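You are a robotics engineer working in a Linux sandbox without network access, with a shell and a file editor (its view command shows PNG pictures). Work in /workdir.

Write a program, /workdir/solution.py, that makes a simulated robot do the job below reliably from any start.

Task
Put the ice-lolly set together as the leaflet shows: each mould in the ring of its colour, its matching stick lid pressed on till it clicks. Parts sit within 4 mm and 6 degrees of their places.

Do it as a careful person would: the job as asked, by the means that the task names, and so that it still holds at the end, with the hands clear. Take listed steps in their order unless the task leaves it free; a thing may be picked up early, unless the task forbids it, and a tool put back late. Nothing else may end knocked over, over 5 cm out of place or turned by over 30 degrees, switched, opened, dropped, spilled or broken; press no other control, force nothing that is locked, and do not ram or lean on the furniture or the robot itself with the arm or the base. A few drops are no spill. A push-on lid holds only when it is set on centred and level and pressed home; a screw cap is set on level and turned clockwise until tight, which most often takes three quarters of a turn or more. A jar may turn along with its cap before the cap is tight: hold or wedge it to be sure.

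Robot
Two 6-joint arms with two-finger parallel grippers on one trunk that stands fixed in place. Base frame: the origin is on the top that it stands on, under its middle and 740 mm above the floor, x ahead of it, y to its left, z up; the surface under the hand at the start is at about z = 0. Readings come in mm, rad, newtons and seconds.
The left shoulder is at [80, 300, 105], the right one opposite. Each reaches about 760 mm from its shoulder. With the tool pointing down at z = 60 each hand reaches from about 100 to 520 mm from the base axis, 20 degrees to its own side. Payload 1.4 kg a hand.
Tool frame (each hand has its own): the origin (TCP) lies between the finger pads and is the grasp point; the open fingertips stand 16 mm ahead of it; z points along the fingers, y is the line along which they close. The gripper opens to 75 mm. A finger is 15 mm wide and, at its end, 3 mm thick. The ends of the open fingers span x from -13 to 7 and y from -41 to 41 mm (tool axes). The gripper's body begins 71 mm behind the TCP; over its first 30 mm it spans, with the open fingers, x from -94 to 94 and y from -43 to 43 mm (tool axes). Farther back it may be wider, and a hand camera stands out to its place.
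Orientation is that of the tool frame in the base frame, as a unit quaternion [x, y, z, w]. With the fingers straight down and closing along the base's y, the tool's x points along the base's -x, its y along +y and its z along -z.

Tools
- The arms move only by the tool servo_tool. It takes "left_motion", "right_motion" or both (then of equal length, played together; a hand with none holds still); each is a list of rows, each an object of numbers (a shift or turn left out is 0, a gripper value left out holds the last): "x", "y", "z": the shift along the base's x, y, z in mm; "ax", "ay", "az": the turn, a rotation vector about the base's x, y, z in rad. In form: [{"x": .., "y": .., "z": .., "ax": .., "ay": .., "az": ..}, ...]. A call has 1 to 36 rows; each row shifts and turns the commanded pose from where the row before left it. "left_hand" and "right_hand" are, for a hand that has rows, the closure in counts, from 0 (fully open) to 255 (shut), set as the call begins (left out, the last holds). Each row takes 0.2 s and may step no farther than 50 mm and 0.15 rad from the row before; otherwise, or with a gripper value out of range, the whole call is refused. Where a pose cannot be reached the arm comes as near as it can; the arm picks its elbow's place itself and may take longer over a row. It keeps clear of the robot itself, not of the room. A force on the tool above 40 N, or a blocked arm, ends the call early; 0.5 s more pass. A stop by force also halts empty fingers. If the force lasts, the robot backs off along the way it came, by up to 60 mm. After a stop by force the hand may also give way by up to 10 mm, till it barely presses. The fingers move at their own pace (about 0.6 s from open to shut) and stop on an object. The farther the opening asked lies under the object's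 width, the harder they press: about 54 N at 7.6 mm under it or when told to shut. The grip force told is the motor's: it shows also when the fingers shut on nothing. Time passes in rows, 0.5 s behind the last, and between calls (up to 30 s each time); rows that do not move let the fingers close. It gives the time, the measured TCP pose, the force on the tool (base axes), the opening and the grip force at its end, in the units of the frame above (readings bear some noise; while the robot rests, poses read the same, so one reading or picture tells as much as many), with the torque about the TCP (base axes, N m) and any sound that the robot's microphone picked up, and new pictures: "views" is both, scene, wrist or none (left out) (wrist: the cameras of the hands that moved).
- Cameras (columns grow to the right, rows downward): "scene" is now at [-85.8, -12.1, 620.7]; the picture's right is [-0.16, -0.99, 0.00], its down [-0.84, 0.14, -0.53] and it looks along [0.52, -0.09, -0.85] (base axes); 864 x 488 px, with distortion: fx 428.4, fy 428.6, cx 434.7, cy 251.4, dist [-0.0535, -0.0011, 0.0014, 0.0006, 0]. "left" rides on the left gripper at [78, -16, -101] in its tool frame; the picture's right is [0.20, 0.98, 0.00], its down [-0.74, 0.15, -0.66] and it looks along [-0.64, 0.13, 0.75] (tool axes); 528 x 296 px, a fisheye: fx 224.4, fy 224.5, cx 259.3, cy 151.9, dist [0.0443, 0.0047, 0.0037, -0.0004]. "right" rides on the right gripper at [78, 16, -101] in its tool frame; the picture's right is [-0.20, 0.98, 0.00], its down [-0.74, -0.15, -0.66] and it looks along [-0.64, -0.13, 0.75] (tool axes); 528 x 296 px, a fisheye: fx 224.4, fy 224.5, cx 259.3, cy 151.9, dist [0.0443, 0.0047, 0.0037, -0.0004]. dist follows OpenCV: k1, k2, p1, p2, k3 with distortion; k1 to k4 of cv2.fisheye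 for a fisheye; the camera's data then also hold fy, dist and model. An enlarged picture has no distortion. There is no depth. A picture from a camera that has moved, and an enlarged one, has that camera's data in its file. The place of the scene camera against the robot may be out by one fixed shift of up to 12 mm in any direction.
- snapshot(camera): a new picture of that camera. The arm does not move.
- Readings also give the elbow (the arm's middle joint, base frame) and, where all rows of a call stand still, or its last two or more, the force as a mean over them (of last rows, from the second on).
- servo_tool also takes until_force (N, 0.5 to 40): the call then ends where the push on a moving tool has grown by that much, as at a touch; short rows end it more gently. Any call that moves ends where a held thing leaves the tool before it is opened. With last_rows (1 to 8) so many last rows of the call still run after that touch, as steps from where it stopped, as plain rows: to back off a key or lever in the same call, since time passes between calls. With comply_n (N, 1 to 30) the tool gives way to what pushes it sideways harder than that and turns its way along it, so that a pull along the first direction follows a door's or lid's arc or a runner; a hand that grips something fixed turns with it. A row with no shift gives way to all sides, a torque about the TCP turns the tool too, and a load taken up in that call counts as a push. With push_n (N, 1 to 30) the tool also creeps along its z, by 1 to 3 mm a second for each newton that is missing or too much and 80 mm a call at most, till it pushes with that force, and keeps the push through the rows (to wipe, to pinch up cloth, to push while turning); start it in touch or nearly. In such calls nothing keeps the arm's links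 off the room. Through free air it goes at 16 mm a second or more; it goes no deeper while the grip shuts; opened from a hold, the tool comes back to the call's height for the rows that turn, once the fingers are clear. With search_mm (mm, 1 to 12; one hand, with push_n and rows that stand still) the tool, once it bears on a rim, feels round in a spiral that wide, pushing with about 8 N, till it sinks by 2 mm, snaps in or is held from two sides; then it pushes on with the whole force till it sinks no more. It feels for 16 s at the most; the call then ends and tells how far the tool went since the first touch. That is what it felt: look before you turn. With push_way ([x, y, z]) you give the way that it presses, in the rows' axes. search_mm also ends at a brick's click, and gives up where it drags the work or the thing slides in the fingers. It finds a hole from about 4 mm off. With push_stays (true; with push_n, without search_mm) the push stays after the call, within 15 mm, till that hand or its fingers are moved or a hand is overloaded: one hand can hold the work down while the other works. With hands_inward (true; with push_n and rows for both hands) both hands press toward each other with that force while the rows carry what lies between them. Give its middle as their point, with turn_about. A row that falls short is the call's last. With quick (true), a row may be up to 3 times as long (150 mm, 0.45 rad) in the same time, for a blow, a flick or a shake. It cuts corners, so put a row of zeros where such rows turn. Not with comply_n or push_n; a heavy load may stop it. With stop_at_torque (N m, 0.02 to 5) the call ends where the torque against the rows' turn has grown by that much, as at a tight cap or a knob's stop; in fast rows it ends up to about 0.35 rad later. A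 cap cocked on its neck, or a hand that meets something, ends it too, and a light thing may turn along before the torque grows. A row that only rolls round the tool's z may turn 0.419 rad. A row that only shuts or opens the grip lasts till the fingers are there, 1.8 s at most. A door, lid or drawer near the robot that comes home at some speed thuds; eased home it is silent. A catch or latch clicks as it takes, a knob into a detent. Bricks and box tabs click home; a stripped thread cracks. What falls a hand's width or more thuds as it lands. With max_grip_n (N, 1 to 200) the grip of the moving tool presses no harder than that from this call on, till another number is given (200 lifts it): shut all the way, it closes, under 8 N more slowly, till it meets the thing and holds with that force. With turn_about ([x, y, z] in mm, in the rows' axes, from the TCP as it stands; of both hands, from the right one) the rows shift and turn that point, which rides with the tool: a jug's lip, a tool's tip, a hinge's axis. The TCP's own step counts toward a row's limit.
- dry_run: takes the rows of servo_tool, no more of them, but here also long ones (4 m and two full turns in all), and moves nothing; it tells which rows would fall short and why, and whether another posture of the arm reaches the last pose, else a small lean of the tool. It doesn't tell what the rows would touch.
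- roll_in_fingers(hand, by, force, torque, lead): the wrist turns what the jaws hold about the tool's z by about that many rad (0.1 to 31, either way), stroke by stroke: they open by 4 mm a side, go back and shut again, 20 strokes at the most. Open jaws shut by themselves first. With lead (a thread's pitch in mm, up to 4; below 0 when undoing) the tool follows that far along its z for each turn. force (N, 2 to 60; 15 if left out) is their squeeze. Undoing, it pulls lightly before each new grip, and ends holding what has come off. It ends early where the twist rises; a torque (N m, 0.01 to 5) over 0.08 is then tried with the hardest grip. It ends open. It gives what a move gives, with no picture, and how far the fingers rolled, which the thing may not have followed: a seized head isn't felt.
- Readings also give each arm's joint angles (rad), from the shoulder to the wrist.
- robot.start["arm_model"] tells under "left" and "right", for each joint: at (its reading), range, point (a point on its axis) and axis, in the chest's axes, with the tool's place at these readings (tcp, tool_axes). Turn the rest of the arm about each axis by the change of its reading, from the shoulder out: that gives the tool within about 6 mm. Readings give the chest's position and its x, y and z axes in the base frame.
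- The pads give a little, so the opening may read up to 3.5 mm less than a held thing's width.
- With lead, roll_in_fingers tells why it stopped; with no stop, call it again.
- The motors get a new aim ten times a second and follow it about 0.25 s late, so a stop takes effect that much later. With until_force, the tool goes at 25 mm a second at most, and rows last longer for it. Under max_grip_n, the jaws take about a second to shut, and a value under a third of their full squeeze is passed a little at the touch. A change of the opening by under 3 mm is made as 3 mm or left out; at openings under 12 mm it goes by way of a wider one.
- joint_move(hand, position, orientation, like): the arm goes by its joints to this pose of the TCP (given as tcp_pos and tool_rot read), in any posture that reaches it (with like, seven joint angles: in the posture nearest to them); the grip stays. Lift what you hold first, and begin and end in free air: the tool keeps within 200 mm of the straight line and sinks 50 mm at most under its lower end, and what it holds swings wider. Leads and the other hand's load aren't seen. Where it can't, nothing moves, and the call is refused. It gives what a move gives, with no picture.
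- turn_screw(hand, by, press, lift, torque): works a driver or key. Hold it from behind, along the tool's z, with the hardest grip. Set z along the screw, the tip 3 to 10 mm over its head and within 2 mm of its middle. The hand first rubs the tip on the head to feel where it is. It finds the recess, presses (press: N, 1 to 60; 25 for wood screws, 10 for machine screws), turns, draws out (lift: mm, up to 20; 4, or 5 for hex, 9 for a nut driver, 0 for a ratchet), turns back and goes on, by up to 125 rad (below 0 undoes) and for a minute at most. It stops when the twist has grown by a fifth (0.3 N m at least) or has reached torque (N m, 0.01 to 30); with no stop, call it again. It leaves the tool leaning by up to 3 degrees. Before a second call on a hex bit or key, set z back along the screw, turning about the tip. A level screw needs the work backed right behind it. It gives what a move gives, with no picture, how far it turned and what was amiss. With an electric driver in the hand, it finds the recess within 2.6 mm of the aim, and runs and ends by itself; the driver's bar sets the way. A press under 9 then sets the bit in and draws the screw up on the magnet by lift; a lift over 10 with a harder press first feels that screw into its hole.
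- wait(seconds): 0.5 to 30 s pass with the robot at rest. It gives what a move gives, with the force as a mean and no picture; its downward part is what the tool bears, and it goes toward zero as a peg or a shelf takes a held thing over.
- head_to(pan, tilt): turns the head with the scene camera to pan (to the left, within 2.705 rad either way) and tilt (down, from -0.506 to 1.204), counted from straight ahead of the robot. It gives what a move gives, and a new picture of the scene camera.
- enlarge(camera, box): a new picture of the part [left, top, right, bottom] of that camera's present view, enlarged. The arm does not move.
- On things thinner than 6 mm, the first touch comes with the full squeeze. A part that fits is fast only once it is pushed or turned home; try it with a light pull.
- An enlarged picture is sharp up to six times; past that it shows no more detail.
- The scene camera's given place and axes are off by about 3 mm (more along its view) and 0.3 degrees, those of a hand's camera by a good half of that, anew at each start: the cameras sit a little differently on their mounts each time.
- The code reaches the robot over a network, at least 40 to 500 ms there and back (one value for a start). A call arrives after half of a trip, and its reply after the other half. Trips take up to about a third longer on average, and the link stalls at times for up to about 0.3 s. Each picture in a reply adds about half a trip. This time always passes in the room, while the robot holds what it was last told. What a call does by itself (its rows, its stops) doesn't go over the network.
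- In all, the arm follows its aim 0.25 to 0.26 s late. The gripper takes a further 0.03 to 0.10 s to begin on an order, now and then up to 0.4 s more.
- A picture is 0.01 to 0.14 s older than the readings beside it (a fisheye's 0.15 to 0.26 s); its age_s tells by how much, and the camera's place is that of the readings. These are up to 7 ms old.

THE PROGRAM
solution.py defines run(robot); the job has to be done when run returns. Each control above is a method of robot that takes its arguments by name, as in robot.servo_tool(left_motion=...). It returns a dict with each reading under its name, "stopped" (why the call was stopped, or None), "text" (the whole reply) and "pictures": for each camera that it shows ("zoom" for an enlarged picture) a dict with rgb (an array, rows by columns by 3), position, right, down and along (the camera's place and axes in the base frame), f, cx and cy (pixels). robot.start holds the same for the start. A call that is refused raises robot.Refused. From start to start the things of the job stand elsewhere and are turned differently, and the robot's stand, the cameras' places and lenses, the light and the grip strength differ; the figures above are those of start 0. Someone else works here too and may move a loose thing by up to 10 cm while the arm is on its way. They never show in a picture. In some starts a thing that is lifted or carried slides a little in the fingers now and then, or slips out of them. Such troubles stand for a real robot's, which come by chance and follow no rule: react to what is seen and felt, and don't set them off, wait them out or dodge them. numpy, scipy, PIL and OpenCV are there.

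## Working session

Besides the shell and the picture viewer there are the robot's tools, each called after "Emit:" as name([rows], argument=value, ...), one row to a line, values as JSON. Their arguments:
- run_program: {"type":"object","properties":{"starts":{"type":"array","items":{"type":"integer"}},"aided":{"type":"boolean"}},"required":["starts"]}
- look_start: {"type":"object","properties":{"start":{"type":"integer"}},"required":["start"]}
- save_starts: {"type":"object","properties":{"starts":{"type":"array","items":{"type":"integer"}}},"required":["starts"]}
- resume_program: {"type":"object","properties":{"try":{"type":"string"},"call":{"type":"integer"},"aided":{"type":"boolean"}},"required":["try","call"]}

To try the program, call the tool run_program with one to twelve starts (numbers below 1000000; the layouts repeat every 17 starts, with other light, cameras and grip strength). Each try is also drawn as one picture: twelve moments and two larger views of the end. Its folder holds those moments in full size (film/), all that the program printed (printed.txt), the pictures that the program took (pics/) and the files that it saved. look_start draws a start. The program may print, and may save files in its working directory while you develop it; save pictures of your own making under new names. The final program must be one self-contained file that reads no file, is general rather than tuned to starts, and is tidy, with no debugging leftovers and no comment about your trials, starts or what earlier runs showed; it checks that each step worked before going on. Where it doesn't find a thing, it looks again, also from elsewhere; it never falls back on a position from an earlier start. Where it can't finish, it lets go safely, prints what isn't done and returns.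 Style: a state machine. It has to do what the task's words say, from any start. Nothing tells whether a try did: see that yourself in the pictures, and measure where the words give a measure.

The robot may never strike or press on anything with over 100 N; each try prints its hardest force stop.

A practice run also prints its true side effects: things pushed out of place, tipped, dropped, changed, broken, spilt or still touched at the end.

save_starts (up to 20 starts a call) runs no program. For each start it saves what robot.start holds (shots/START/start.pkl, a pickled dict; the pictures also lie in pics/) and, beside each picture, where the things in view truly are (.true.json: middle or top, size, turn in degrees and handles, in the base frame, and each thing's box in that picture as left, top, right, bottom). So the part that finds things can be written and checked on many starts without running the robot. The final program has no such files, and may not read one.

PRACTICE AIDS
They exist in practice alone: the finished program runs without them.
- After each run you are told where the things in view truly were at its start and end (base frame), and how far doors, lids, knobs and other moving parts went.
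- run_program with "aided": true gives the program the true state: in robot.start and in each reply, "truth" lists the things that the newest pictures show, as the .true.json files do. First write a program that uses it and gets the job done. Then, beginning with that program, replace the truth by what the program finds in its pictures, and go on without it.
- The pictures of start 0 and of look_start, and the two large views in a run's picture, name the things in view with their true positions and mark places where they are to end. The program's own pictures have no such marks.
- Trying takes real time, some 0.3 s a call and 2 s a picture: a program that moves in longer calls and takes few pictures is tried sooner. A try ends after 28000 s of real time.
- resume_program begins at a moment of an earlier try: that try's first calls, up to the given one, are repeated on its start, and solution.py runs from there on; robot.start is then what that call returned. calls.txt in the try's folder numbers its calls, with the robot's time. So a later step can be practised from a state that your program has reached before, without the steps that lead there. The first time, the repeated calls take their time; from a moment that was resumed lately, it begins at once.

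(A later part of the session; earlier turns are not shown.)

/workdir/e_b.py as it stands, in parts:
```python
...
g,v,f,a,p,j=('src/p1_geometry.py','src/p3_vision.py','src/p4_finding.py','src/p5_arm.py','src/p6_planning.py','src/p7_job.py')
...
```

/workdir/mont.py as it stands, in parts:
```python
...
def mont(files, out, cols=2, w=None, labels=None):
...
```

```bash
cd /workdir && cat mont.py; ls runs/055_start198/pics | grep png | tr '\n' ' ' | cut -c1-2200; echo; awk '$2>60 && $2<190' runs/055_start198/calls.txt | tr '\n' ';'; awk '$2>296 && $2<420' runs/055_start198/calls.txt | tr '\n' ';'; cat runs/055_start198/pics/117_scene.json; cat solution_stub.py
```

```text
import sys, cv2, numpy as np
def mont(files, out, cols=2, w=None, labels=None):
    ims=[cv2.imread(f) if isinstance(f,str) else f for f in files]
    if w: ims=[cv2.resize(i,(w,int(i.shape[0]*w/i.shape[1])),interpolation=cv2.INTER_AREA) for i in ims]
    H=max(i.shape[0] for i in ims); W=max(i.shape[1] for i in ims)
    rows=(len(ims)+cols-1)//cols
    M=np.zeros((rows*H,cols*W,3),np.uint8)
    for k,i in enumerate(ims):
        M[k//cols*H:k//cols*H+i.shape[0],k%cols*W:k%cols*W+i.shape[1]]=i
        lab=labels[k] if labels else (files[k].split('/')[-1][:-4] if isinstance(files[k],str) else str(k))
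        cv2.putText(M,lab,(k%cols*W+3,k//cols*H+14),0,0.45,(0,255,255),1)
    cv2.imwrite(out,M)
if __name__=='__main__':
    mont(sys.argv[4:],sys.argv[1],int(sys.argv[2]),int(sys.argv[3]) or None)
000_left.png 000_right.png 000_scene.png 006_scene.png 007_zoom.png 008_zoom.png 009_zoom.png 010_zoom.png 011_zoom.png 012_zoom.png 013_zoom.png 014_zoom.png 015_zoom.png 018_left.png 021_left.png 024_left.png 028_left.png 032_left.png 038_right.png 042_right.png 045_right.png 047_right.png 051_right.png 054_scene.png 058_right.png 059_zoom.png 066_zoom.png 070_right.png 071_zoom.png 076_zoom.png 080_zoom.png 084_zoom.png 091_scene.png 092_scene.png 094_right.png 095_zoom.png 100_zoom.png 102_zoom.png 104_zoom.png 108_zoom.png 111_zoom.png 116_zoom.png 117_scene.png 120_right.png 121_zoom.png 128_zoom.png 134_zoom.png 135_zoom.png 136_zoom.png 137_zoom.png 138_zoom.png 139_zoom.png 140_zoom.png 141_zoom.png 142_zoom.png 143_scene.png 145_right.png 146_zoom.png 150_right.png 151_zoom.png 157_zoom.png 159_right.png 160_zoom.png 168_zoom.png 169_scene.png 176_zoom.png 177_zoom.png 178_zoom.png 179_zoom.png 180_zoom.png 181_zoom.png 182_zoom.png 183_zoom.png 184_zoom.png 185_scene.png 187_left.png 188_zoom.png 194_right.png 195_zoom.png 200_zoom.png 203_right.png 204_zoom.png 208_zoom.png 216_zoom.png 217_scene.png 220_right.png 221_zoom.png 228_zoom.png 230_right.png 231_zoom.png 236_zoom.png 246_zoom.png 247_scene.png 248_zoom.png 249_zoom.png 250_zoom.png 251_zoom.png 252_zoom.png 253_zoom.png 254_zoom.png 255_zoom.png 256_zoom.png 257_zoom.png 258_zoom.png 259_scene.png 262_left.png 263_zoom.png 266_left.png 267_zoom.png 270_zoom.png 271_zoom.png 272_zoom.png 273_zoom.png 274_zoom.png 275_zoom.png 276_zoom.png 277_zoom.png 278_zoom.png 279_zoom.png 280_zoom.png 281_scene.png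 284_left.png 285_zoom.png 289_zoom.png 290_zoom.png 291_zoom.png 292_zoom.png 293_zoom.png 294_zoom.png 295_zoom.png 296_zoom.png 297_zoom.png 298_zoom.png 299_zoom.png 300_scene.png 303_left.png 304_zoom.png 311_zoom.png 313_left.png 314_zoom.png 317_zoom.png 325_zoom.png 326_scene.png 329_left.png 330_zoom.png 335_zoom.png 337_left.png 338_zoom.png 342_zoom.png 349_zoom.png 350_scene.png 354_left.png 355_zoom.png 362_zoom.png 364_left.png 365_zoom.png 370_zoom.png 379_zoom.png 380_scene.png 384_left.png 385_zoom.png 392_zoom.png 396_scene.png 397_zoom.png 398_zoom.png 399_zoom.png 400_zoo

20 60.3 s servo_tool;21 61.5 s servo_tool;22 61.6 s snapshot;23 69.8 s servo_tool;24 71.0 s servo_tool;25 71.1 s snapshot;26 79.2 s servo_tool;27 80.2 s servo_tool;28 86.9 s servo_tool;29 87.0 s snapshot;30 95.3 s servo_tool;31 97.3 s servo_tool;32 97.4 s snapshot;33 103.2 s servo_tool;34 103.3 s snapshot;35 106.7 s servo_tool;36 106.8 s snapshot;37 115.1 s servo_tool;38 117.5 s servo_tool;39 117.6 s snapshot;40 123.5 s servo_tool;41 123.6 s snapshot;42 126.3 s servo_tool;43 132.9 s servo_tool;44 133.1 s snapshot;45 133.4 s enlarge;46 137.3 s servo_tool;47 138.4 s servo_tool;48 139.4 s servo_tool;49 141.0 s servo_tool;50 143.4 s servo_tool;51 143.6 s enlarge;52 152.1 s servo_tool;53 156.2 s servo_tool;54 156.3 s snapshot;55 156.6 s enlarge;56 158.3 s servo_tool;57 159.3 s servo_tool;58 160.4 s servo_tool;59 160.5 s enlarge;60 161.9 s servo_tool;61 162.9 s servo_tool;62 163.9 s servo_tool;63 164.1 s enlarge;64 165.4 s servo_tool;65 166.5 s servo_tool;66 167.5 s servo_tool;67 167.6 s enlarge;68 169.5 s servo_tool;69 171.3 s servo_tool;70 178.3 s servo_tool;71 179.2 s joint_move;72 179.3 s snapshot;73 179.6 s snapshot;74 186.8 s servo_tool;75 187.0 s snapshot;76 187.3 s enlarge;77 188.9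 s servo_tool;138 296.3 s servo_tool;139 304.1 s servo_tool;140 306.8 s servo_tool;141 306.9 s enlarge;142 307.2 s snapshot;143 312.2 s servo_tool;144 318.2 s servo_tool;145 319.6 s servo_tool;146 325.3 s servo_tool;147 326.9 s servo_tool;148 327.0 s enlarge;149 327.2 s enlarge;150 327.4 s enlarge;151 327.6 s enlarge;152 327.8 s enlarge;153 328.0 s enlarge;154 328.2 s enlarge;155 328.4 s enlarge;156 328.6 s enlarge;157 331.4 s snapshot;158 339.4 s servo_tool;159 339.5 s snapshot;160 339.8 s enlarge;161 353.9 s servo_tool;162 354.8 s servo_tool;163 356.2 s servo_tool;164 362.4 s servo_tool;165 362.6 s snapshot;166 362.9 s enlarge;167 367.0 s servo_tool;168 368.0 s servo_tool;169 369.9 s servo_tool;170 372.3 s servo_tool;171 372.4 s enlarge;172 375.5 s servo_tool;173 375.6 s snapshot;174 376.0 s enlarge;175 377.8 s servo_tool;176 378.9 s servo_tool;177 379.9 s servo_tool;178 380.0 s enlarge;179 381.7 s servo_tool;180 382.8 s servo_tool;181 385.7 s servo_tool;182 387.3 s servo_tool;183 390.5 s servo_tool;184 396.6 s servo_tool;185 396.7 s enlarge;186 397.0 s snapshot;187 403.3 s servo_tool;188 410.1 s servo_tool;189 410.2 s snapshot;190 410.6 s enlarge;191 414.3 s servo_tool;192 415.3 s servo_tool;193 416.4 s servo_tool;194 418.0 s servo_tool;{"position": [-82.3, -9.5, 624.0], "right": [-0.121, -0.9926, 0.0], "down": [-0.8186, 0.0998, -0.5656], "along": [0.5615, -0.0685, -0.8247], "f": 384.6, "cx": 434.7, "cy": 251.4, "fy": 384.8, "dist": [-0.0535, -0.0011, 0.0014, 0.0006, 0], "model": "radial", "age_s": 0.091}import sys
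sys.path.insert(0,'/workdir')
import dev
def run(robot): dev.run(robot)
```

```bash
cd /workdir && P=runs/055_start198/pics; python3 mont.py v/a.png 3 430 $P/054_scene.png $P/091_scene.png $P/117_scene.png $P/143_scene.png $P/169_scene.png $P/185_scene.png $P/187_left.png $P/188_zoom.png $P/217_scene.png
```

```text
(no output)
```

View /workdir/v/a.png

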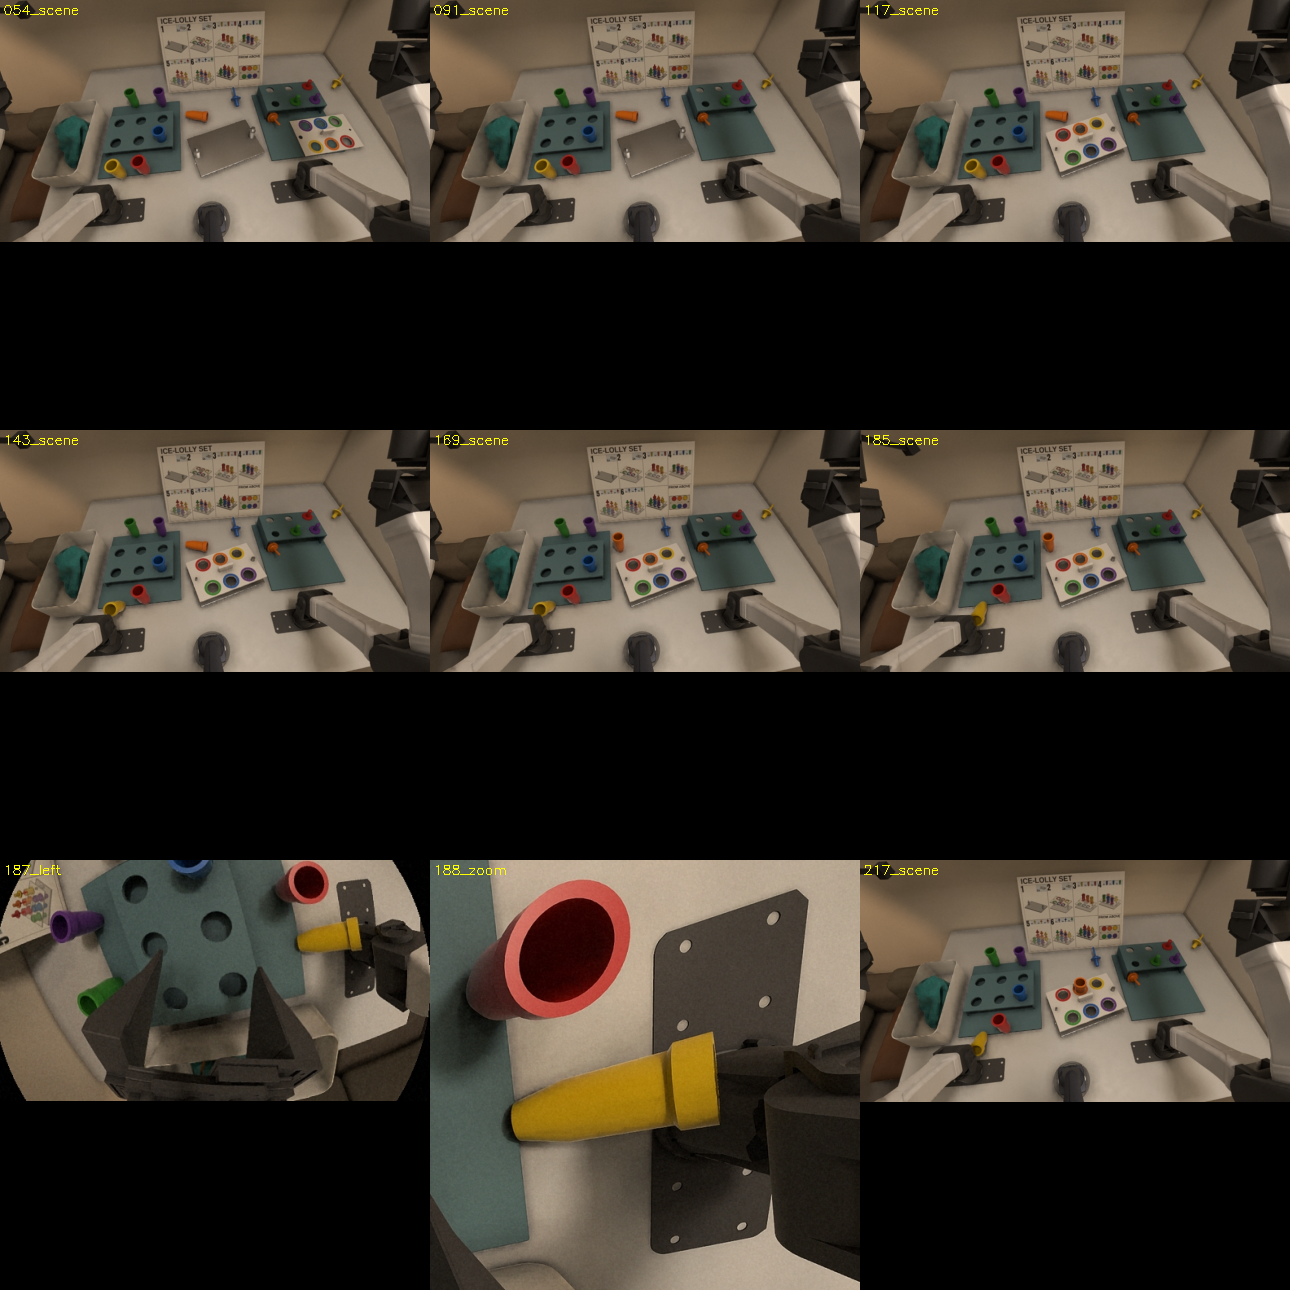

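```bash
cd /workdir && P=runs/055_start195/pics; ls $P | grep scene.png | tr '\n' ' '; echo; cat > t_near.py <<'E'
import sys,glob,cv2,numpy as np
from mont import mont
run=sys.argv[1]; names=sys.argv[2:]
mont([f'runs/{run}/pics/'+[f.split('/')[-1] for f in glob.glob(f'runs/{run}/pics/{n}_*.png')][0] for n in names],'v/a.png',3,430)
E
```

```text
000_scene.png 006_scene.png 053_scene.png 085_scene.png 111_scene.png 139_scene.png 163_scene.png 188_scene.png 208_scene.png 237_scene.png 260_scene.png 554_scene.png 580_scene.png 601_scene.png 628_scene.png 647_scene.png 676_scene.png 706_scene.png 727_scene.png 754_scene.png 781_scene.png 803_scene.png 832_scene.png 
```

View /workdir/runs/055_start195/film.png

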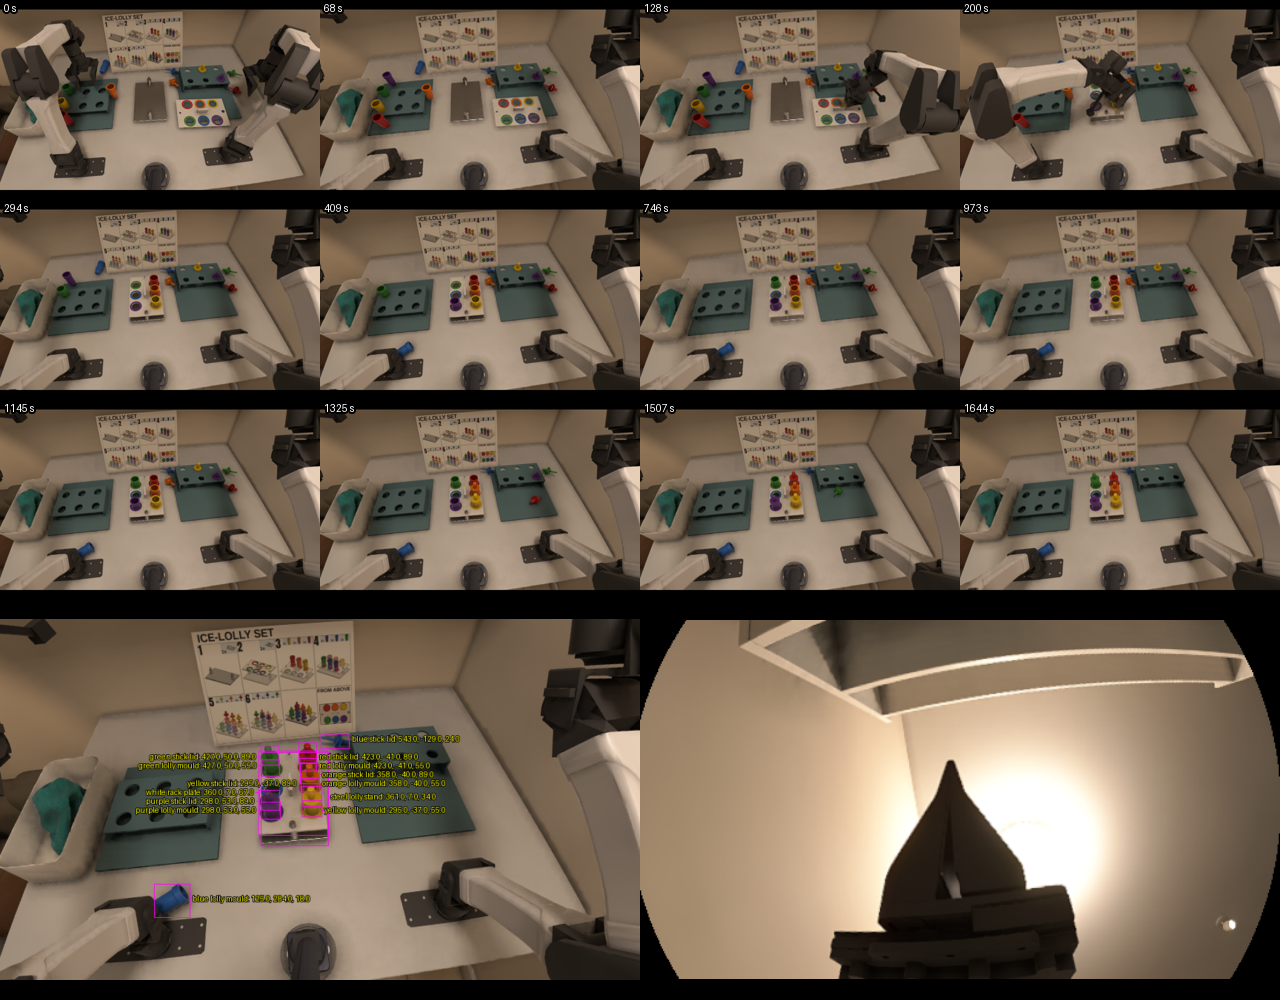

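```bash
cd /workdir && cat t_guard.py | head -70; ls -t runs | head -40 | tr '\n' ' '; grep -l dry_run *.py runs/*/solution.py 2>/dev/null | tr '\n' ' '; sed -n 1,221p src/p2_shapes.py | grep -n -A12 '"robot"'
```

```text
from core import *
np.set_printoptions(precision=1,suppress=True,linewidth=200)
print([ (type(s).__name__, T[:3,3], vars(s).get('half'), vars(s).get('height'), vars(s).get('radius')) for c,s,T in MODELS['robot']])
for hand,q in (('left',[-0.81, -0.194, 2.32, 1.326, 0.229, 0.941]),('right',[1.312, 0.393, 1.901, -0.003, -0.629, 0.105])):
    q=np.array(q); fr=link_frames(hand,q); g=gripper_spheres(hand)
    print(hand,'tcp',fr[-1][:3,3],'axes',fr[-1][:3,:3].T.round(2).tolist())
    pts=apply(fr[-1],g[:,:3]+ (50*g[:,4]/2)[:,None]*EY); r=g[:,3]
    links=np.stack([fr[k][:3,:]@(*c,1) for k,c,_ in LINKS]); lr=np.array([x for _,_,x in LINKS])
    P=np.vstack([links,pts]); R=np.r_[lr,r]; loc=[('L',k,c) for k,c,_ in LINKS]+[('G',*x[:3].round(0)) for x in g]
    for name,d in (('upper',UPPER_LINK.distance(apply(inv(fr[1]),P))-R),('ped',PEDESTAL.distance(apply(inv(fr[0]),P))-R),('mast',MAST_GUARD[1].distance(apply(inv(MAST_GUARD[2]),P))-R),
       ('leftbase axis',norm((P-ARM_BASE['left'])[:,:2])-R)):
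        d=d.copy()
        if name!='mast' : d[:3]=999
        if name in('upper','ped'): d[:len(LINKS)]=999
        for k in np.argsort(d)[:3]: print('  ',name,round(d[k],1),loc[k],P[k])
055_start195 055_start200 055_start198 055_start189 055_start199 055_start193 055_start196 055_start197 055_start192 055_start194 055_start191 055_start190 054_start183 054_start182 054_start179 054_start177 054_start176 054_start178 054_start170 054_start184 054_start175 054_start171 054_start172 054_start173 053_start166 052_start132 052_start30 052_start115 052_start47 052_start166 052_start13 051_start166 051_start163 051_start165 051_start169 051_start164 051_start157 051_start168 051_start167 050_start0 runs/003_start0/solution.py runs/047_start163/solution.py runs/048_start163/solution.py runs/049_start0/solution.py runs/050_start0/solution.py 170:    "robot": [(None, Round([(40, 56), (0, 56)], [(560, 34), (40, 34)]), pose((7, 0, 0)))]
171-    + [(None, Box((-36, -101, 0), (36, 101, 4)), pose(base)) for base in ARM_BASE.values()],
172-}
173-
174-
175-class Thing:
176-    def __init__(self, kind, T, colour=None):
177-        self.kind, self.colour, self.T = kind, colour, T
178-        self.name = f"{colour} {kind}" if colour else kind
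179-        self.shape = SHAPES.get(kind)
180-        self.members = [(colour, self.shape, HERE)] if self.shape else MODELS[kind]
181-        self.sure = True        # its pose has been measured
182-        self.seated = False     # it is in its place in the set
```

```bash
cd /workdir && cat runs/049_start0/solution.py; echo ------; cat runs/050_start0/solution.py; echo -----; cat runs/050_start0/printed.txt | head -60; ls runs/050_start0 runs/049_start0
```

```text
import sys,re
sys.path.insert(0,'/workdir')
from core import *
np.set_printoptions(precision=0,suppress=True,linewidth=200)
def run(robot):
    L=open('log.txt','w')
    hand='left'; arm=Arm(robot,hand); g=gripper_spheres(hand)
    def probe(tag,poses,axis):
        q,room=arm.solve(np.array(poses)); n=int(np.argmin(np.r_[room>0.0,False]))
        if n<3: print(tag,'joints',file=L); return
        poses=poses[:n]; rows=[]; prev=arm.aim
        for T in poses:
            rows.append(dict(zip(("x","y","z","ax","ay","az"),step_between(prev,T).tolist()))); prev=T
        try: t=robot.dry_run(**{hand+'_motion':rows})['text']
        except Exception as e: print(tag,'refused',str(e)[:100],file=L); return
        m=re.search(r'\(row (\d+): ([^;]*);',t)
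        k=int(m.group(1))-1 if m else n-1
        P=apply(poses[k],arm.gripper_points(75.0)); d=norm((P-axis)[:,:2])-g[:,3]; low=P[:,2]-g[:,3]<110
        j=np.argmin(np.where(low,d,999))
        print(tag,'row',k,'of',n,m and m.group(2)[-22:],'r %.0f'%d[j],P[j]-axis,'local',g[j,:3],file=L,flush=True)
    B=ARM_BASE[hand]
    for z in (25,60):
        for th in (-90,-60,-45,-30,0,45):
            for lean in (0.45,):
                a=rad(th)
                probe(f'ped z{z} th{th}',[shifted(spin(2,a)@spin(1,np.pi+lean),B+r*np.array([np.cos(a),np.sin(a),0])+z*EZ) for r in np.arange(160,55,-3)],B)
    M=np.array([7.,0,0])
    for z in (20,40,60,80):
        for th in (20,60):
            a=rad(th); w=np.array([np.cos(a),np.sin(a),0])
            probe(f'mast z{z} th{th}',[shifted(spin(2,a+np.pi)@spin(1,np.pi-0.7)@spin(2,np.pi if th==20 else np.pi/2),M+r*w+z*EZ) for r in np.arange(160,55,-3)],M)
------
import sys,re
sys.path.insert(0,'/workdir')
from core import *
np.set_printoptions(precision=0,suppress=True,linewidth=200)
def run(robot):
    L=open('log.txt','w')
    g=gripper_spheres('right')
    def probe(arm,tag,poses,axis):
        hand=arm.hand; g=arm.gripper
        q,room=arm.solve(np.array(poses)); n=int(np.argmin(np.r_[room>0.0,False]))
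        if n<3: print(tag,'joints',file=L); return
        poses=poses[:n]; rows=[]; prev=arm.aim
        for T in poses:
            rows.append(dict(zip(("x","y","z","ax","ay","az"),step_between(prev,T).tolist()))); prev=T
        try: t=robot.dry_run(**{hand+'_motion':rows})['text']
        except Exception as e: print(tag,'refused',str(e)[:100],file=L); return
        m=re.search(r'\(row (\d+): ([^;]*);',t)
        k=int(m.group(1))-1 if m else n-1
        P=apply(poses[k],arm.gripper_points(75.0)); d=norm((P-axis)[:,:2])-g[:,3]; j=np.argmin(d)
        print(tag,'row',k,'of',n,m.group(2)[-22:] if m else t[:150],'r %.0f'%d[j],P[j]-axis,'local',g[j,:3],file=L,flush=True)
    arm=Arm(robot,'left'); M=np.array([7.,0,0])
    for z in (20,40,60,90):
        for th in (0,):
            a=rad(th); w=np.array([np.cos(a),np.sin(a),0])
            # tool straight down, camera toward the mast / away from it
            probe(arm,f'down z{z}',[shifted(spin(2,-1.5)@spin(1,np.pi),M+r*w+z*EZ) for r in np.arange(200,60,-4)],M)
            probe(arm,f'lean z{z}',[shifted(spin(2,-1.5)@spin(0,0.6)@spin(1,np.pi),M+r*w+z*EZ) for r in np.arange(200,60,-4)],M)
            probe(arm,f'lean- z{z}',[shifted(spin(2,-1.5)@spin(0,-0.6)@spin(1,np.pi),M+r*w+z*EZ) for r in np.arange(200,60,-4)],M)
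    for z in (20,45,70):
        probe(arm,f'fwd z{z}',[shifted(spin(2,-1.75)@spin(1,np.pi-0.7),M+r*np.array([0.17,0.98,0])+z*EZ) for r in np.arange(170,40,-4)],M)
    B=ARM_BASE['right']
    for z in (20,45,70):
        probe(arm,f'other z{z}',[shifted(spin(2,-1.45)@spin(1,np.pi-0.9),B+r*np.array([0.7,0.7,0])+z*EZ) for r in np.arange(200,60,-4)],B)
-----
runs/049_start0:
calls.txt
film
film.png
log.txt
pics
printed.txt
solution.py

runs/050_start0:
calls.txt
film
film.png
log.txt
pics
printed.txt
solution.py
```

```bash
cd /workdir && cat runs/049_start0/log.txt | cut -c1-150 | head -14; echo; cat runs/050_start0/log.txt | cut -c1-170 | tail -8; sed -n 1,221p src/p2_shapes.py
```

```text
ped z25 th-90 row 0 of 35  meet the robot's body r 152 [ -39. -149.   14.] local [ 6. -2. 14.]
ped z25 th-60 row 19 of 35  meet the robot's body r 98 [ 12. -99.  14.] local [ 6. -2. 14.]
ped z25 th-45 row 19 of 35  meet the robot's body r 98 [ 37. -92.  14.] local [ 6. -2. 14.]
ped z25 th-30 row 19 of 35  meet the robot's body r 98 [ 60. -80.  14.] local [ 6. -2. 14.]
ped z25 th0 row 18 of 35  meet the robot's body r 101 [ 95. -39.  14.] local [ 6. -2. 14.]
ped z25 th45 row 19 of 35  meet the robot's body r 98 [37. 92. 14.] local [ 6.  2. 14.]
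ped z60 th-90 row 0 of 35  meet the robot's body r 152 [ -39. -149.   49.] local [ 6. -2. 14.]
ped z60 th-60 row 15 of 35  meet the robot's body r 109 [  18. -109.   49.] local [ 6. -2. 14.]
ped z60 th-45 row 20 of 35  meet the robot's body r 95 [ 35. -90.  49.] local [ 6. -2. 14.]
ped z60 th-30 row 23 of 35  meet the robot's body r 87 [ 50. -74.  49.] local [ 6. -2. 14.]
ped z60 th0 row 23 of 35  meet the robot's body r 87 [ 80. -39.  49.] local [ 6. -2. 14.]
ped z60 th45 row 20 of 35  meet the robot's body r 95 [90. 35. 49.] local [ 6. -2. 14.]
mast z20 th20 row 34 of 35 None r 58 [ 55. -21.  12.] local [ 6. -2. 14.]
mast z20 th60 joints

lean z90 row 26 of 35  meet the robot's body r 5 [ 19. -10. 145.] local [ -5. -33. -89.]
lean- z90 joints
fwd z20 joints
fwd z45 joints
fwd z70 joints
other z20 row 18 of 35  meet the robot's body r 74 [ 27.  75. 129.] local [-90. -26. -62.]
other z45 row 20 of 35  meet the robot's body r 66 [ 22.  69. 154.] local [-90. -26. -62.]
other z70 row 21 of 35  meet the robot's body r 63 [ 19.  66. 179.] local [-90. -26. -62.]


# ---------------------------------------------------------------------------
# Shapes. Each tells its distance from points, its distance from rays and the
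# corners of its convex pieces.
# ---------------------------------------------------------------------------

COARSE_TURNS = np.linspace(0, np.pi, 19)
FINE_TURNS = np.linspace(-1, 1, 11) * np.pi / 22


class Round:
    """A union of convex pieces about the z axis, each a list of circles (height, radius) from the top down."""

    def __init__(self, *pieces):
        self.pieces = [np.array(piece, float) for piece in pieces]
        self.height, self.radius = np.vstack(self.pieces).T
        sizes = [len(piece) for piece in pieces]
        self.first = np.cumsum([0] + sizes[:-1])
        self.piece_of = np.repeat(np.arange(len(sizes)), sizes)
        self.solid = min(sizes) > 1

    def corners(self, T, count=32):
        a = np.linspace(0, 2 * np.pi, count, endpoint=False)
        return [apply(T, np.stack([np.outer(p[:, 1], np.cos(a)), np.outer(p[:, 1], np.sin(a)),
                                   np.outer(p[:, 0], 1 + 0 * a)], -1).reshape(-1, 3)) for p in self.pieces]

    def lowest(self, T):
        """The lowest point of the shape at a pose."""
        down = unit(T[2, 2] * T[:3, 2] - EZ) * (abs(T[2, 2]) < 0.99999)
        points = T[:3, 3] + self.height[:, None] * T[:3, 2] + self.radius[:, None] * down
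        return points[points[:, 2].argmin()]

    def skin(self, spacing):
        """Points spread over the surface."""
        points = []
        for piece in self.pieces:
            for z in np.linspace(piece[0, 0], piece[-1, 0], 2 + int((piece[0, 0] - piece[-1, 0]) / spacing)):
                r = np.interp(-z, -piece[:, 0], piece[:, 1])
                a = np.linspace(0, 2 * np.pi, 3 + int(2 * np.pi * r / spacing), endpoint=False)
                points.append(np.c_[r * np.cos(a), r * np.sin(a), z + 0 * a])
        return np.vstack(points)

    def distance(self, points):
        r, z = np.hypot(points[..., 0], points[..., 1]), points[..., 2]
        out = []
        for piece in self.pieces:
            side = r - np.interp(-z, -piece[:, 0], piece[:, 1])
            end = np.maximum(z - piece[0, 0], piece[-1, 0] - z)
            out.append(np.hypot(np.maximum(side, 0), np.maximum(end, 0)) + np.minimum(np.maximum(side, end), 0))
        return np.min(out, 0)

    def ray_gap(self, T, outline):
        """For each ray: its signed distance from the silhouette, the normal and the nearest point."""
        o, d, axis, origin = outline.origin, outline.ray, T[:3, 2], T[:3, 3]
        rows = np.arange(len(d))
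        cosine = d @ axis
        sine = np.sqrt(np.maximum(1 - cosine ** 2, 1e-12))
        e1 = (axis - cosine[:, None] * d) / sine[:, None]
        u = np.sum((o - origin) * e1, 1)
        across = o - origin - u[:, None] * e1 - np.sum((o - origin) * d, 1)[:, None] * d
        v, e2 = norm(across), unit(across)

        def gaps(turns):
            c, s = np.cos(turns), np.sin(turns)
            reach = ((sine[:, None] * c)[..., None] * self.height
                     + np.hypot(cosine[:, None] * c, s)[..., None] * self.radius)
            return (u[:, None] * c + v[:, None] * s)[..., None] - reach

        coarse = np.minimum.reduceat(gaps(COARSE_TURNS[None]), self.first, axis=2)
        piece = coarse.max(1).argmin(1)
        turns = COARSE_TURNS[coarse[rows, :, piece].argmax(1)][:, None] + FINE_TURNS
        fine = np.where((self.piece_of == piece[:, None])[:, None], gaps(turns), np.inf)
        best = fine.min(2).argmax(1)
        circle = fine[rows, best].argmin(1)
        turn = turns[rows, best][:, None]
        normal = np.cos(turn) * e1 + np.sin(turn) * e2
        on_rim = (origin + self.height[circle, None] * axis
                  + self.radius[circle, None] * unit(normal - (normal @ axis)[:, None] * axis))
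        side = np.cross(axis, normal)
        slant = np.sum(d * side, 1)
        depth = (np.sum((origin - o) * side, 1) * slant + 0.02 * np.sum((on_rim - o) * d, 1)) / (slant ** 2 + 0.02)
        return fine[rows, best, circle], normal, o + depth[:, None] * d


class Box:
    """A box between two corners, with holes (x, y, radius) along z."""

    solid = True

    def __init__(self, low, high, holes=()):
        self.low, self.high, self.holes = np.array(low, float), np.array(high, float), holes
        self.middle, self.half = (self.low + self.high) / 2, (self.high - self.low) / 2

    def corners(self, T, count=None):
        return [apply(T, list(product(*zip(self.low, self.high))))]

    def skin(self, spacing):
        points = np.array(list(product(*(np.linspace(a, b, 2 + int((b - a) / spacing))
                                         for a, b in zip(self.low, self.high)))))
        return points[self.distance(points) < 0.1]

    def distance(self, points):
        beyond = np.abs(points - self.middle) - self.half
        out = norm(np.maximum(beyond, 0)) + np.minimum(beyond.max(-1), 0)
        for x, y, radius in self.holes:
            out = np.maximum(out, radius - np.hypot(points[..., 0] - x, points[..., 1] - y))
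        return out

    def ray_gap(self, T, outline):
        o, d = apply(inv(T), outline.origin) - self.middle, outline.ray @ T[:3, :3]
        rows = np.arange(len(d))
        normals = unit(np.cross(d[:, None], np.eye(3)))
        normals *= np.sign(np.sum(normals * o[:, None], -1, keepdims=True))
        gaps = np.sum(normals * o[:, None], -1) - np.abs(normals) @ self.half
        edge = gaps.argmax(1)
        normal, flat = normals[rows, edge], d * (1 - np.eye(3)[edge])
        depth = np.sum((np.sign(normal) * self.half - o) * flat, 1) / (np.sum(flat * flat, 1) + 1e-9)
        return gaps[rows, edge], normal @ T[:3, :3].T, outline.origin + depth[:, None] * outline.ray

    def ray_hit(self, T, origin, rays):
        """How far each ray runs until it meets the box."""
        o, d = apply(inv(T), origin), rays @ T[:3, :3] + 1e-9
        a, b = (self.low - o) / d, (self.high - o) / d
        enter, leave = np.minimum(a, b).max(-1), np.maximum(a, b).min(-1)
        return np.where((enter < leave) & (enter > 0), enter, np.inf)


# ---------------------------------------------------------------------------
# The things on the table, each a list of members (colour, shape, pose).
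# A mould's origin is the middle of its mouth and a lid's the middle of its
# disc's underside, so the two agree on a closed mould. The plate's origin is
# the middle of its upper face; its large hole and the stand's thick pin are at +x.
# ---------------------------------------------------------------------------

HERE = np.eye(4)
MOULD = Round([(0, 21), (-14, 21)], [(-14, 18), (-57, 18), (-85, 11.5)])
LID = Round([(36, 4), (34.8, 6.8), (32, 8), (4, 8)], [(4, 20.5), (3, 21.5), (0, 21.5)],
            [(0, 14.4), (-5.7, 14.4), (-7, 13)], [(-7, 4), (-49, 4), (-52, 2)])
SHAPES = {"mould": MOULD, "lid": LID, "closed mould": Round(*LID.pieces[:2], *MOULD.pieces)}
KINDS = ("mould", "lid")
RINGS = {"yellow": (64, 46), "orange": (0, 46), "red": (-64, 46),
         "purple": (64, -46), "blue": (0, -46), "green": (-64, -46)}
COLOURS = tuple(RINGS)
PIN_X, PIN_TOP, PLATE_TOP, MOULD_TOP = 104.0, 68.0, 56.0, 97.0
PIN_RADII = (4.0, 7.0)
LID_HOLES = [(x, y, 15) for x in (47, 122) for y in (-80, 0, 80)]
BOARD_TOP, LID_RACK_TOP = 8.0, 64.0


def board_with_rack(near, far, top, holes):
    boxes = [Box((-155, -140, 0), (155, 140, 8)), Box((near, -120, top - 6), (far, 120, top), holes),
             Box((near, -120, 8), (far, -114, top)), Box((near, 114, 8), (far, 120, top))]
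    return [("teal", box, HERE) for box in boxes]


MODELS = {
    "plate": [(None, Box((-118, -76, -6), (118, 76, 0), [xy + (19,) for xy in RINGS.values()]), HERE),
              (None, Box((-26, -4, 0), (26, 4, 28)), HERE)]
    + [(colour, Round([(0, 27)]), pose(xy + (0,))) for colour, xy in RINGS.items()],
    "stand": [("steel", Box((-120, -78, 4), (120, 78, 12)), HERE)]
    + [(None, Round([(50, 11), (12, 11)], [(PIN_TOP, r), (50, r)]), pose((x, 0, 0)))
       for x, r in zip((-PIN_X, PIN_X), PIN_RADII)],
    "mould rack": board_with_rack(-80, 75, 44, [(x, y, 19) for x in (-45, 40) for y in (-80, 0, 80)]),
    "lid rack": board_with_rack(17.5, 152, LID_RACK_TOP, LID_HOLES),
    "leaflet": [(None, Box((0, -211, 0), (6, 211, 299)), spin(1, rad(28)))],
    "basket": [(None, Box((-155, -76, 0), (155, 76, 92)), HERE), (None, Box((-140, -60, 0), (140, 76, 138)), HERE)],
    "table": [(None, Box((-850, 0, -50), (0, 1220, 0)), HERE), (None, Box((0, -50, 0), (50, 1220, 900)), HERE),
              (None, Box((-1400, -50, 0), (0, 0, 900)), HERE)],
    "robot": [(None, Round([(40, 56), (0, 56)], [(560, 34), (40, 34)]), pose((7, 0, 0)))]
    + [(None, Box((-36, -101, 0), (36, 101, 4)), pose(base)) for base in ARM_BASE.values()],
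}


class Thing:
    def __init__(self, kind, T, colour=None):
        self.kind, self.colour, self.T = kind, colour, T
        self.name = f"{colour} {kind}" if colour else kind
        self.shape = SHAPES.get(kind)
        self.members = [(colour, self.shape, HERE)] if self.shape else MODELS[kind]
        self.sure = True        # its pose has been measured
        self.seated = False     # it is in its place in the set
        self.cleared = False    # it can still be taken once the set is built

    def placed(self, T=None):
        T = self.T if T is None else T
        return [(colour, shape, T @ local) for colour, shape, local in self.members]

    def skin(self, spacing=9.0):
        return np.vstack([apply(local, shape.skin(spacing)) for _, shape, local in self.members if shape.solid])

    def middle(self, T=None):
        height = (self.shape.height.min() + self.shape.height.max()) / 2 if self.shape else 0.0
        return apply(self.T if T is None else T, height * EZ)


class Obstacles:
    """Solid members that spheres have to keep clear of."""

    def __init__(self, members):
        self.solids = []
        for _, shape, T in members:
            if shape.solid:
                corners = np.vstack(shape.corners(T, 12))
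                self.solids.append((shape, inv(T), corners.min(0) - 1, corners.max(0) + 1))

    def clearance(self, centres, radii, enough):
        """The least gap of each set of spheres (the last but one axis), counted up to enough."""
        points = centres.reshape(-1, 3)
        radii = np.broadcast_to(radii, centres.shape[:-1]).ravel()
        gap = np.full(len(points), float(enough))
        if len(points):
            low, high = (points.T - radii - enough).copy(), (points.T + radii + enough).copy()
            least, most = low.min(1), high.max(1)
            for shape, to_local, a, b in self.solids:
                if np.all(least < b) and np.all(most > a):
                    near = np.flatnonzero((low[2] < b[2]) & (low[1] < b[1]) & (high[1] > a[1])
                                          & (low[0] < b[0]) & (high[0] > a[0]))
                    if len(near):
                        gap[near] = np.minimum(gap[near], shape.distance(apply(to_local, points[near])) - radii[near])
        return gap.reshape(centres.shape[:-1]).min(-1)
```

```bash
cd /workdir && awk '$2>335 && $2<560' runs/055_start195/calls.txt | sed 's/ s / /; s/servo_tool/S/; s/enlarge/e/; s/snapshot/snap/' | tr '\n' ';'; echo; ls runs/055_start195/pics | grep png | awk -F_ '$1>205 && $1<560' | sed 's/.png//' | grep -v zoom | tr '\n' ' '; cat > x_show.py <<'E'
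def run(robot):
    s=robot.start
    print([l for l in s['text'].split('\n') if not l.startswith(('truth','chest','head'))])
    rep=robot.snapshot(camera='scene'); t=rep.get('truth') or []
    print([(o['name'],o['centre'],o.get('tilt')) for o in (t['things'] if isinstance(t,dict) else t) if 'mould' in o['name'] and ('yellow' in o['name'] or 'blue' in o['name'])])
E
cp x_show.py solution.py
```

```text
161 338.2 S;162 344.0 S;163 344.1 snap;164 344.2 e;165 347.9 S;166 349.4 S;167 351.6 S;168 351.6 e;169 358.1 S;170 358.1 snap;171 358.4 e;172 359.5 S;173 361.9 S;174 363.4 S;175 366.6 S;176 371.9 S;177 372.0 e;178 372.1 snap;179 374.2 S;180 381.4 S;181 381.4 snap;182 381.7 e;183 385.4 S;184 386.3 S;185 387.3 S;186 388.2 S;187 389.8 S;188 391.9 S;189 392.0 e;190 396.3 S;191 398.0 S;192 404.8 S;193 404.8 e;194 404.9 e;195 405.0 e;196 405.1 e;197 405.1 e;198 405.2 e;199 405.3 e;200 405.4 e;201 405.4 e;202 408.1 e;203 408.3 e;204 408.5 e;205 408.7 e;206 408.9 snap;207 415.9 S;208 421.5 S;209 421.5 snap;210 421.7 e;211 425.4 S;212 427.2 S;213 430.1 S;214 430.2 e;215 434.5 S;216 434.6 snap;217 434.8 e;218 436.6 S;219 437.5 S;220 438.5 S;221 438.5 e;222 440.1 S;223 442.9 S;224 444.5 S;225 447.7 S;226 453.4 S;227 453.5 e;228 453.7 snap;229 469.9 S;230 476.9 S;231 476.9 snap;232 477.1 e;233 479.2 S;234 480.9 S;235 482.8 S;236 484.8 S;237 486.5 S;238 488.4 S;239 493.3 S;240 496.5 S;241 503.5 S;242 503.6 e;243 503.7 e;244 503.8 e;245 503.8 e;246 503.9 e;247 504.0 e;248 504.1 e;249 504.1 e;250 504.2 e;251 524.8 S;252 531.6 S;253 531.6 snap;254 531.9 e;255 533.1 S;256 534.9 S;257 536.7 S;258 538.4 S;259 540.2 S;260 542.1 S;261 546.3 S;262 549.5 S;263 556.2 S;264 556.3 e;265 556.3 e;266 556.4 e;267 556.5 e;268 556.6 e;269 556.6 e;270 556.7 e;271 556.8 e;272 556.9 e;
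208_scene 211_left 237_scene 240_left 248_left 260_scene 263_left 287_left 311_left 334_left 357_left 380_left 403_left 426_left 449_left 472_left 496_left 519_left 554_scene 557_right 
```

Emit:
resume_program(try="runs/055_start198", call=144, aided=true)

```text
start 198: the program ran to its end; ended at 318 s after 1 calls; force stops 0; side effects: lo yellow is still touched; picture: runs/056_start198/film.png
truly, at the start (base frame, mm): steel lolly stand middle [242.0, -74.0, 34.0], turned -75.0 degrees; white rack plate middle [244.0, -461.0, 25.0], turned 92.0 degrees; green lolly mould middle [473.0, 265.0, 51.0], turned 66.0 degrees; purple lolly mould middle [462.0, 153.0, 51.0], turned 137.0 degrees; orange lolly mould middle [383.0, 18.0, 19.0], turned 158.0 degrees; yellow lolly mould middle [173.0, 278.0, 51.0], turned 92.0 degrees; red lolly mould middle [178.0, 201.0, 51.0], turned 129.0 degrees; blue lolly mould middle [280.0, 145.0, 51.0], turned -90.0 degrees; blue stick lid middle [458.0, -150.0, 24.0], turned 158.0 degrees; yellow stick lid middle [499.0, -639.0, 24.0], turned -79.0 degrees; red stick lid middle [443.0, -446.0, 56.0], turned -90.0 degrees; orange stick lid middle [321.0, -273.0, 32.0], turned -21.0 degrees; green stick lid middle [367.0, -366.0, 56.0], turned -90.0 degrees; purple stick lid middle [368.0, -446.0, 56.0], turned -90.0 degrees; left mould board middle [325.0, 225.0, 22.0], turned -90.0 degrees; small teal t-shirt middle [319.0, 449.0, 43.0], its own corners (two of the hem, then the upper outer ends) [[313.0, 514.0, 5.0], [322.0, 456.0, 5.0], [213.0, 413.0, 5.0], [394.0, 502.0, 5.0]], the middle of its top edge [297.0, 403.0, 12.0], 16% lying open
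truly, at the end (base frame, mm): steel lolly stand middle [242.0, -74.0, 34.0], turned -75.0 degrees; white rack plate middle [241.0, -74.0, 67.0], turned -75.0 degrees; green lolly mould middle [478.0, 264.0, 51.0], turned 66.0 degrees; purple lolly mould middle [467.0, 151.0, 51.0], turned 137.0 degrees; orange lolly mould middle [377.0, 44.0, 43.0], turned -18.0 degrees; yellow lolly mould middle [141.0, 272.0, 35.0], turned 102.0 degrees; red lolly mould middle [183.0, 199.0, 51.0], turned 129.0 degrees; blue lolly mould middle [285.0, 143.0, 51.0], turned -90.0 degrees; blue stick lid middle [458.0, -150.0, 24.0], turned 158.0 degrees; yellow stick lid middle [499.0, -639.0, 24.0], turned -79.0 degrees; red stick lid middle [443.0, -446.0, 56.0], turned -90.0 degrees; orange stick lid middle [321.0, -273.0, 32.0], turned -21.0 degrees; green stick lid middle [367.0, -366.0, 56.0], turned -90.0 degrees; purple stick lid middle [368.0, -446.0, 56.0], turned -90.0 degrees; left mould board middle [330.0, 223.0, 22.0], turned -90.0 degrees; leaflet middle [627.0, -79.0, 133.0], turned -91.0 degrees
['time: 318.2', 'left_tcp_pos: [357.5, 54.1, 121.7]', 'left_tool_rot: [0.257, 0.933, -0.09, 0.237]', 'left_ft_force: [-0.9, 1.1, -0.7]', 'left_mean force: [-1.03, 0.85, -0.57]', 'left_torque: [0.03, -0.01, -0.01]', 'left_finger_gap: 75.1', 'left_finger_force: 0.0', 'left_joint angles: [0.686, 0.131, 0.0, 1.737, 0.761, 1.597, 0.14]', 'left_elbow: [102.1, 266.1, 367.1]', 'right_tcp_pos: [290.3, -299.4, 624.2]', 'right_tool_rot: [-0.002, 0.304, 0.006, 0.953]', 'right_ft_force: [-0.7, 0.1, -0.2]', 'right_mean force: [-0.39, 0.16, 0.39]', 'right_torque: [-0.01, 0.01, 0.01]', 'right_finger_gap: 74.0', 'right_finger_force: 0.0', 'right_joint angles: [-0.012, -0.7, 0.0, 1.89, -0.572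, 1.557, 0.019]', 'right_elbow: [-90.0, -298.1, 307.1]', "left joints allow a turn about the tool's z of: [2.269, -1.92]", 'the left upper arm leant on something, up to 6 N']
[('yellow lolly mould', [141.0, 272.0, 35.0], 53), ('blue lolly mould', [285.0, 143.0, 51.0], 0)]
```

```bash
cd /workdir && cat > x_show.py <<'E'
def run(robot):
    s=robot.start
    print([l for l in s['text'].split('\n') if l.startswith(('time','right_tcp','right_tool','right_ft','right_finger_gap','stopped','heard','the '))])
    rep=robot.snapshot(camera='scene'); t=rep.get('truth') or []
    print([(o['name'],o['centre'],o.get('tilt')) for o in (t['things'] if isinstance(t,dict) else t) if 'mould' in o['name'] and ('yellow' in o['name'] or 'orange' in o['name'] or 'left' in o['name'])])
E
cp x_show.py solution.py; P=runs/055_start198/pics; python3 mont.py v/a.png 3 430 $P/120_right.png $P/121_zoom.png $P/128_zoom.png
```

```text
(no output)
```

View /workdir/v/a.png

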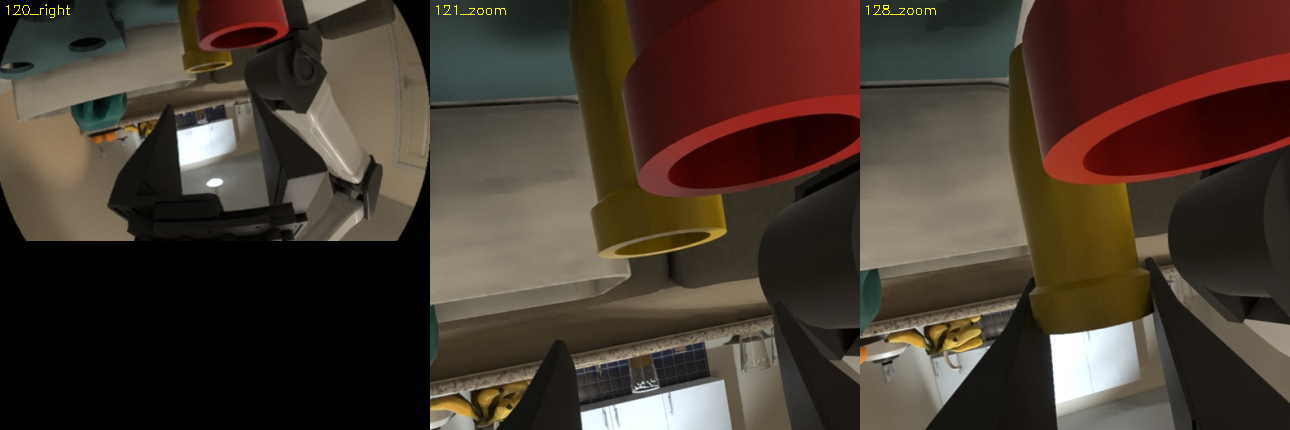

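Emit:
resume_program(try="runs/055_start198", call=103, aided=true)

```text
start 198: the program ran to its end; ended at 231 s after 1 calls; force stops 0; side effects: lo yellow is still touched; picture: runs/057_start198/film.png
truly, at the start (base frame, mm): steel lolly stand middle [242.0, -74.0, 34.0], turned -75.0 degrees; white rack plate middle [244.0, -461.0, 25.0], turned 92.0 degrees; green lolly mould middle [473.0, 265.0, 51.0], turned 66.0 degrees; purple lolly mould middle [462.0, 153.0, 51.0], turned 137.0 degrees; orange lolly mould middle [383.0, 18.0, 19.0], turned 158.0 degrees; yellow lolly mould middle [173.0, 278.0, 51.0], turned 92.0 degrees; red lolly mould middle [178.0, 201.0, 51.0], turned 129.0 degrees; blue lolly mould middle [280.0, 145.0, 51.0], turned -90.0 degrees; blue stick lid middle [458.0, -150.0, 24.0], turned 158.0 degrees; yellow stick lid middle [499.0, -639.0, 24.0], turned -79.0 degrees; red stick lid middle [443.0, -446.0, 56.0], turned -90.0 degrees; orange stick lid middle [321.0, -273.0, 32.0], turned -21.0 degrees; green stick lid middle [367.0, -366.0, 56.0], turned -90.0 degrees; purple stick lid middle [368.0, -446.0, 56.0], turned -90.0 degrees; left mould board middle [325.0, 225.0, 22.0], turned -90.0 degrees; small teal t-shirt middle [319.0, 449.0, 43.0], its own corners (two of the hem, then the upper outer ends) [[313.0, 514.0, 5.0], [322.0, 456.0, 5.0], [213.0, 413.0, 5.0], [394.0, 502.0, 5.0]], the middle of its top edge [297.0, 403.0, 12.0], 16% lying open
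truly, at the end (base frame, mm): steel lolly stand middle [242.0, -74.0, 34.0], turned -75.0 degrees; white rack plate middle [241.0, -74.0, 67.0], turned -75.0 degrees; green lolly mould middle [473.0, 265.0, 51.0], turned 66.0 degrees; purple lolly mould middle [462.0, 153.0, 51.0], turned 137.0 degrees; orange lolly mould middle [383.0, 18.0, 19.0], turned 158.0 degrees; yellow lolly mould middle [173.0, 279.0, 51.0], turned 92.0 degrees; red lolly mould middle [178.0, 201.0, 51.0], turned 129.0 degrees; blue lolly mould middle [280.0, 145.0, 51.0], turned -90.0 degrees; blue stick lid middle [458.0, -150.0, 24.0], turned 158.0 degrees; yellow stick lid middle [499.0, -639.0, 24.0], turned -79.0 degrees; red stick lid middle [443.0, -446.0, 56.0], turned -90.0 degrees; green stick lid middle [367.0, -366.0, 56.0], turned -90.0 degrees; purple stick lid middle [368.0, -446.0, 56.0], turned -90.0 degrees; left mould board middle [325.0, 225.0, 22.0], turned -90.0 degrees; small teal t-shirt middle [319.0, 449.0, 43.0], its own corners (two of the hem, then the upper outer ends) [[313.0, 514.0, 5.0], [322.0, 456.0, 5.0], [213.0, 413.0, 5.0], [394.0, 502.0, 5.0]], the middle of its top edge [297.0, 403.0, 12.0], 16% lying open; washing basket middle [305.0, 455.0, 45.0], turned 180.0 degrees
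['time: 230.3', 'right_tcp_pos: [174.8, 274.7, 91.3]', 'right_tool_rot: [0.728, -0.473, -0.424, -0.258]', 'right_ft_force: [-0.4, 0.5, 0.9]', 'right_finger_gap: 40.2']
[('orange lolly mould', [383.0, 18.0, 19.0], 86), ('yellow lolly mould', [173.0, 279.0, 51.0], 1), ('left mould board', [325.0, 225.0, 22.0], 0)]
```

```bash
cd /workdir && cat > x_show.py <<'E'
def run(robot):
    s=robot.start
    print([l for l in s['text'].split('\n') if l.startswith(('time','left_tcp','left_tool','left_joint','left_finger_gap','stopped','heard','the '))])
    for k in range(3):
        rep=robot.snapshot(camera='scene'); t=rep.get('truth') or []
        print([(o['name'],o['centre'],o.get('tilt'),o.get('turn')) for o in (t['things'] if isinstance(t,dict) else t) if 'blue lolly' in o['name']])
        robot.wait(seconds=2)
E
cp x_show.py solution.py; P=runs/055_start195/pics; python3 mont.py v/a.png 3 430 $P/237_scene.png $P/240_left.png $P/260_scene.png $P/311_left.png $P/312_zoom.png $P/334_left.png
```

```text
(no output)
```

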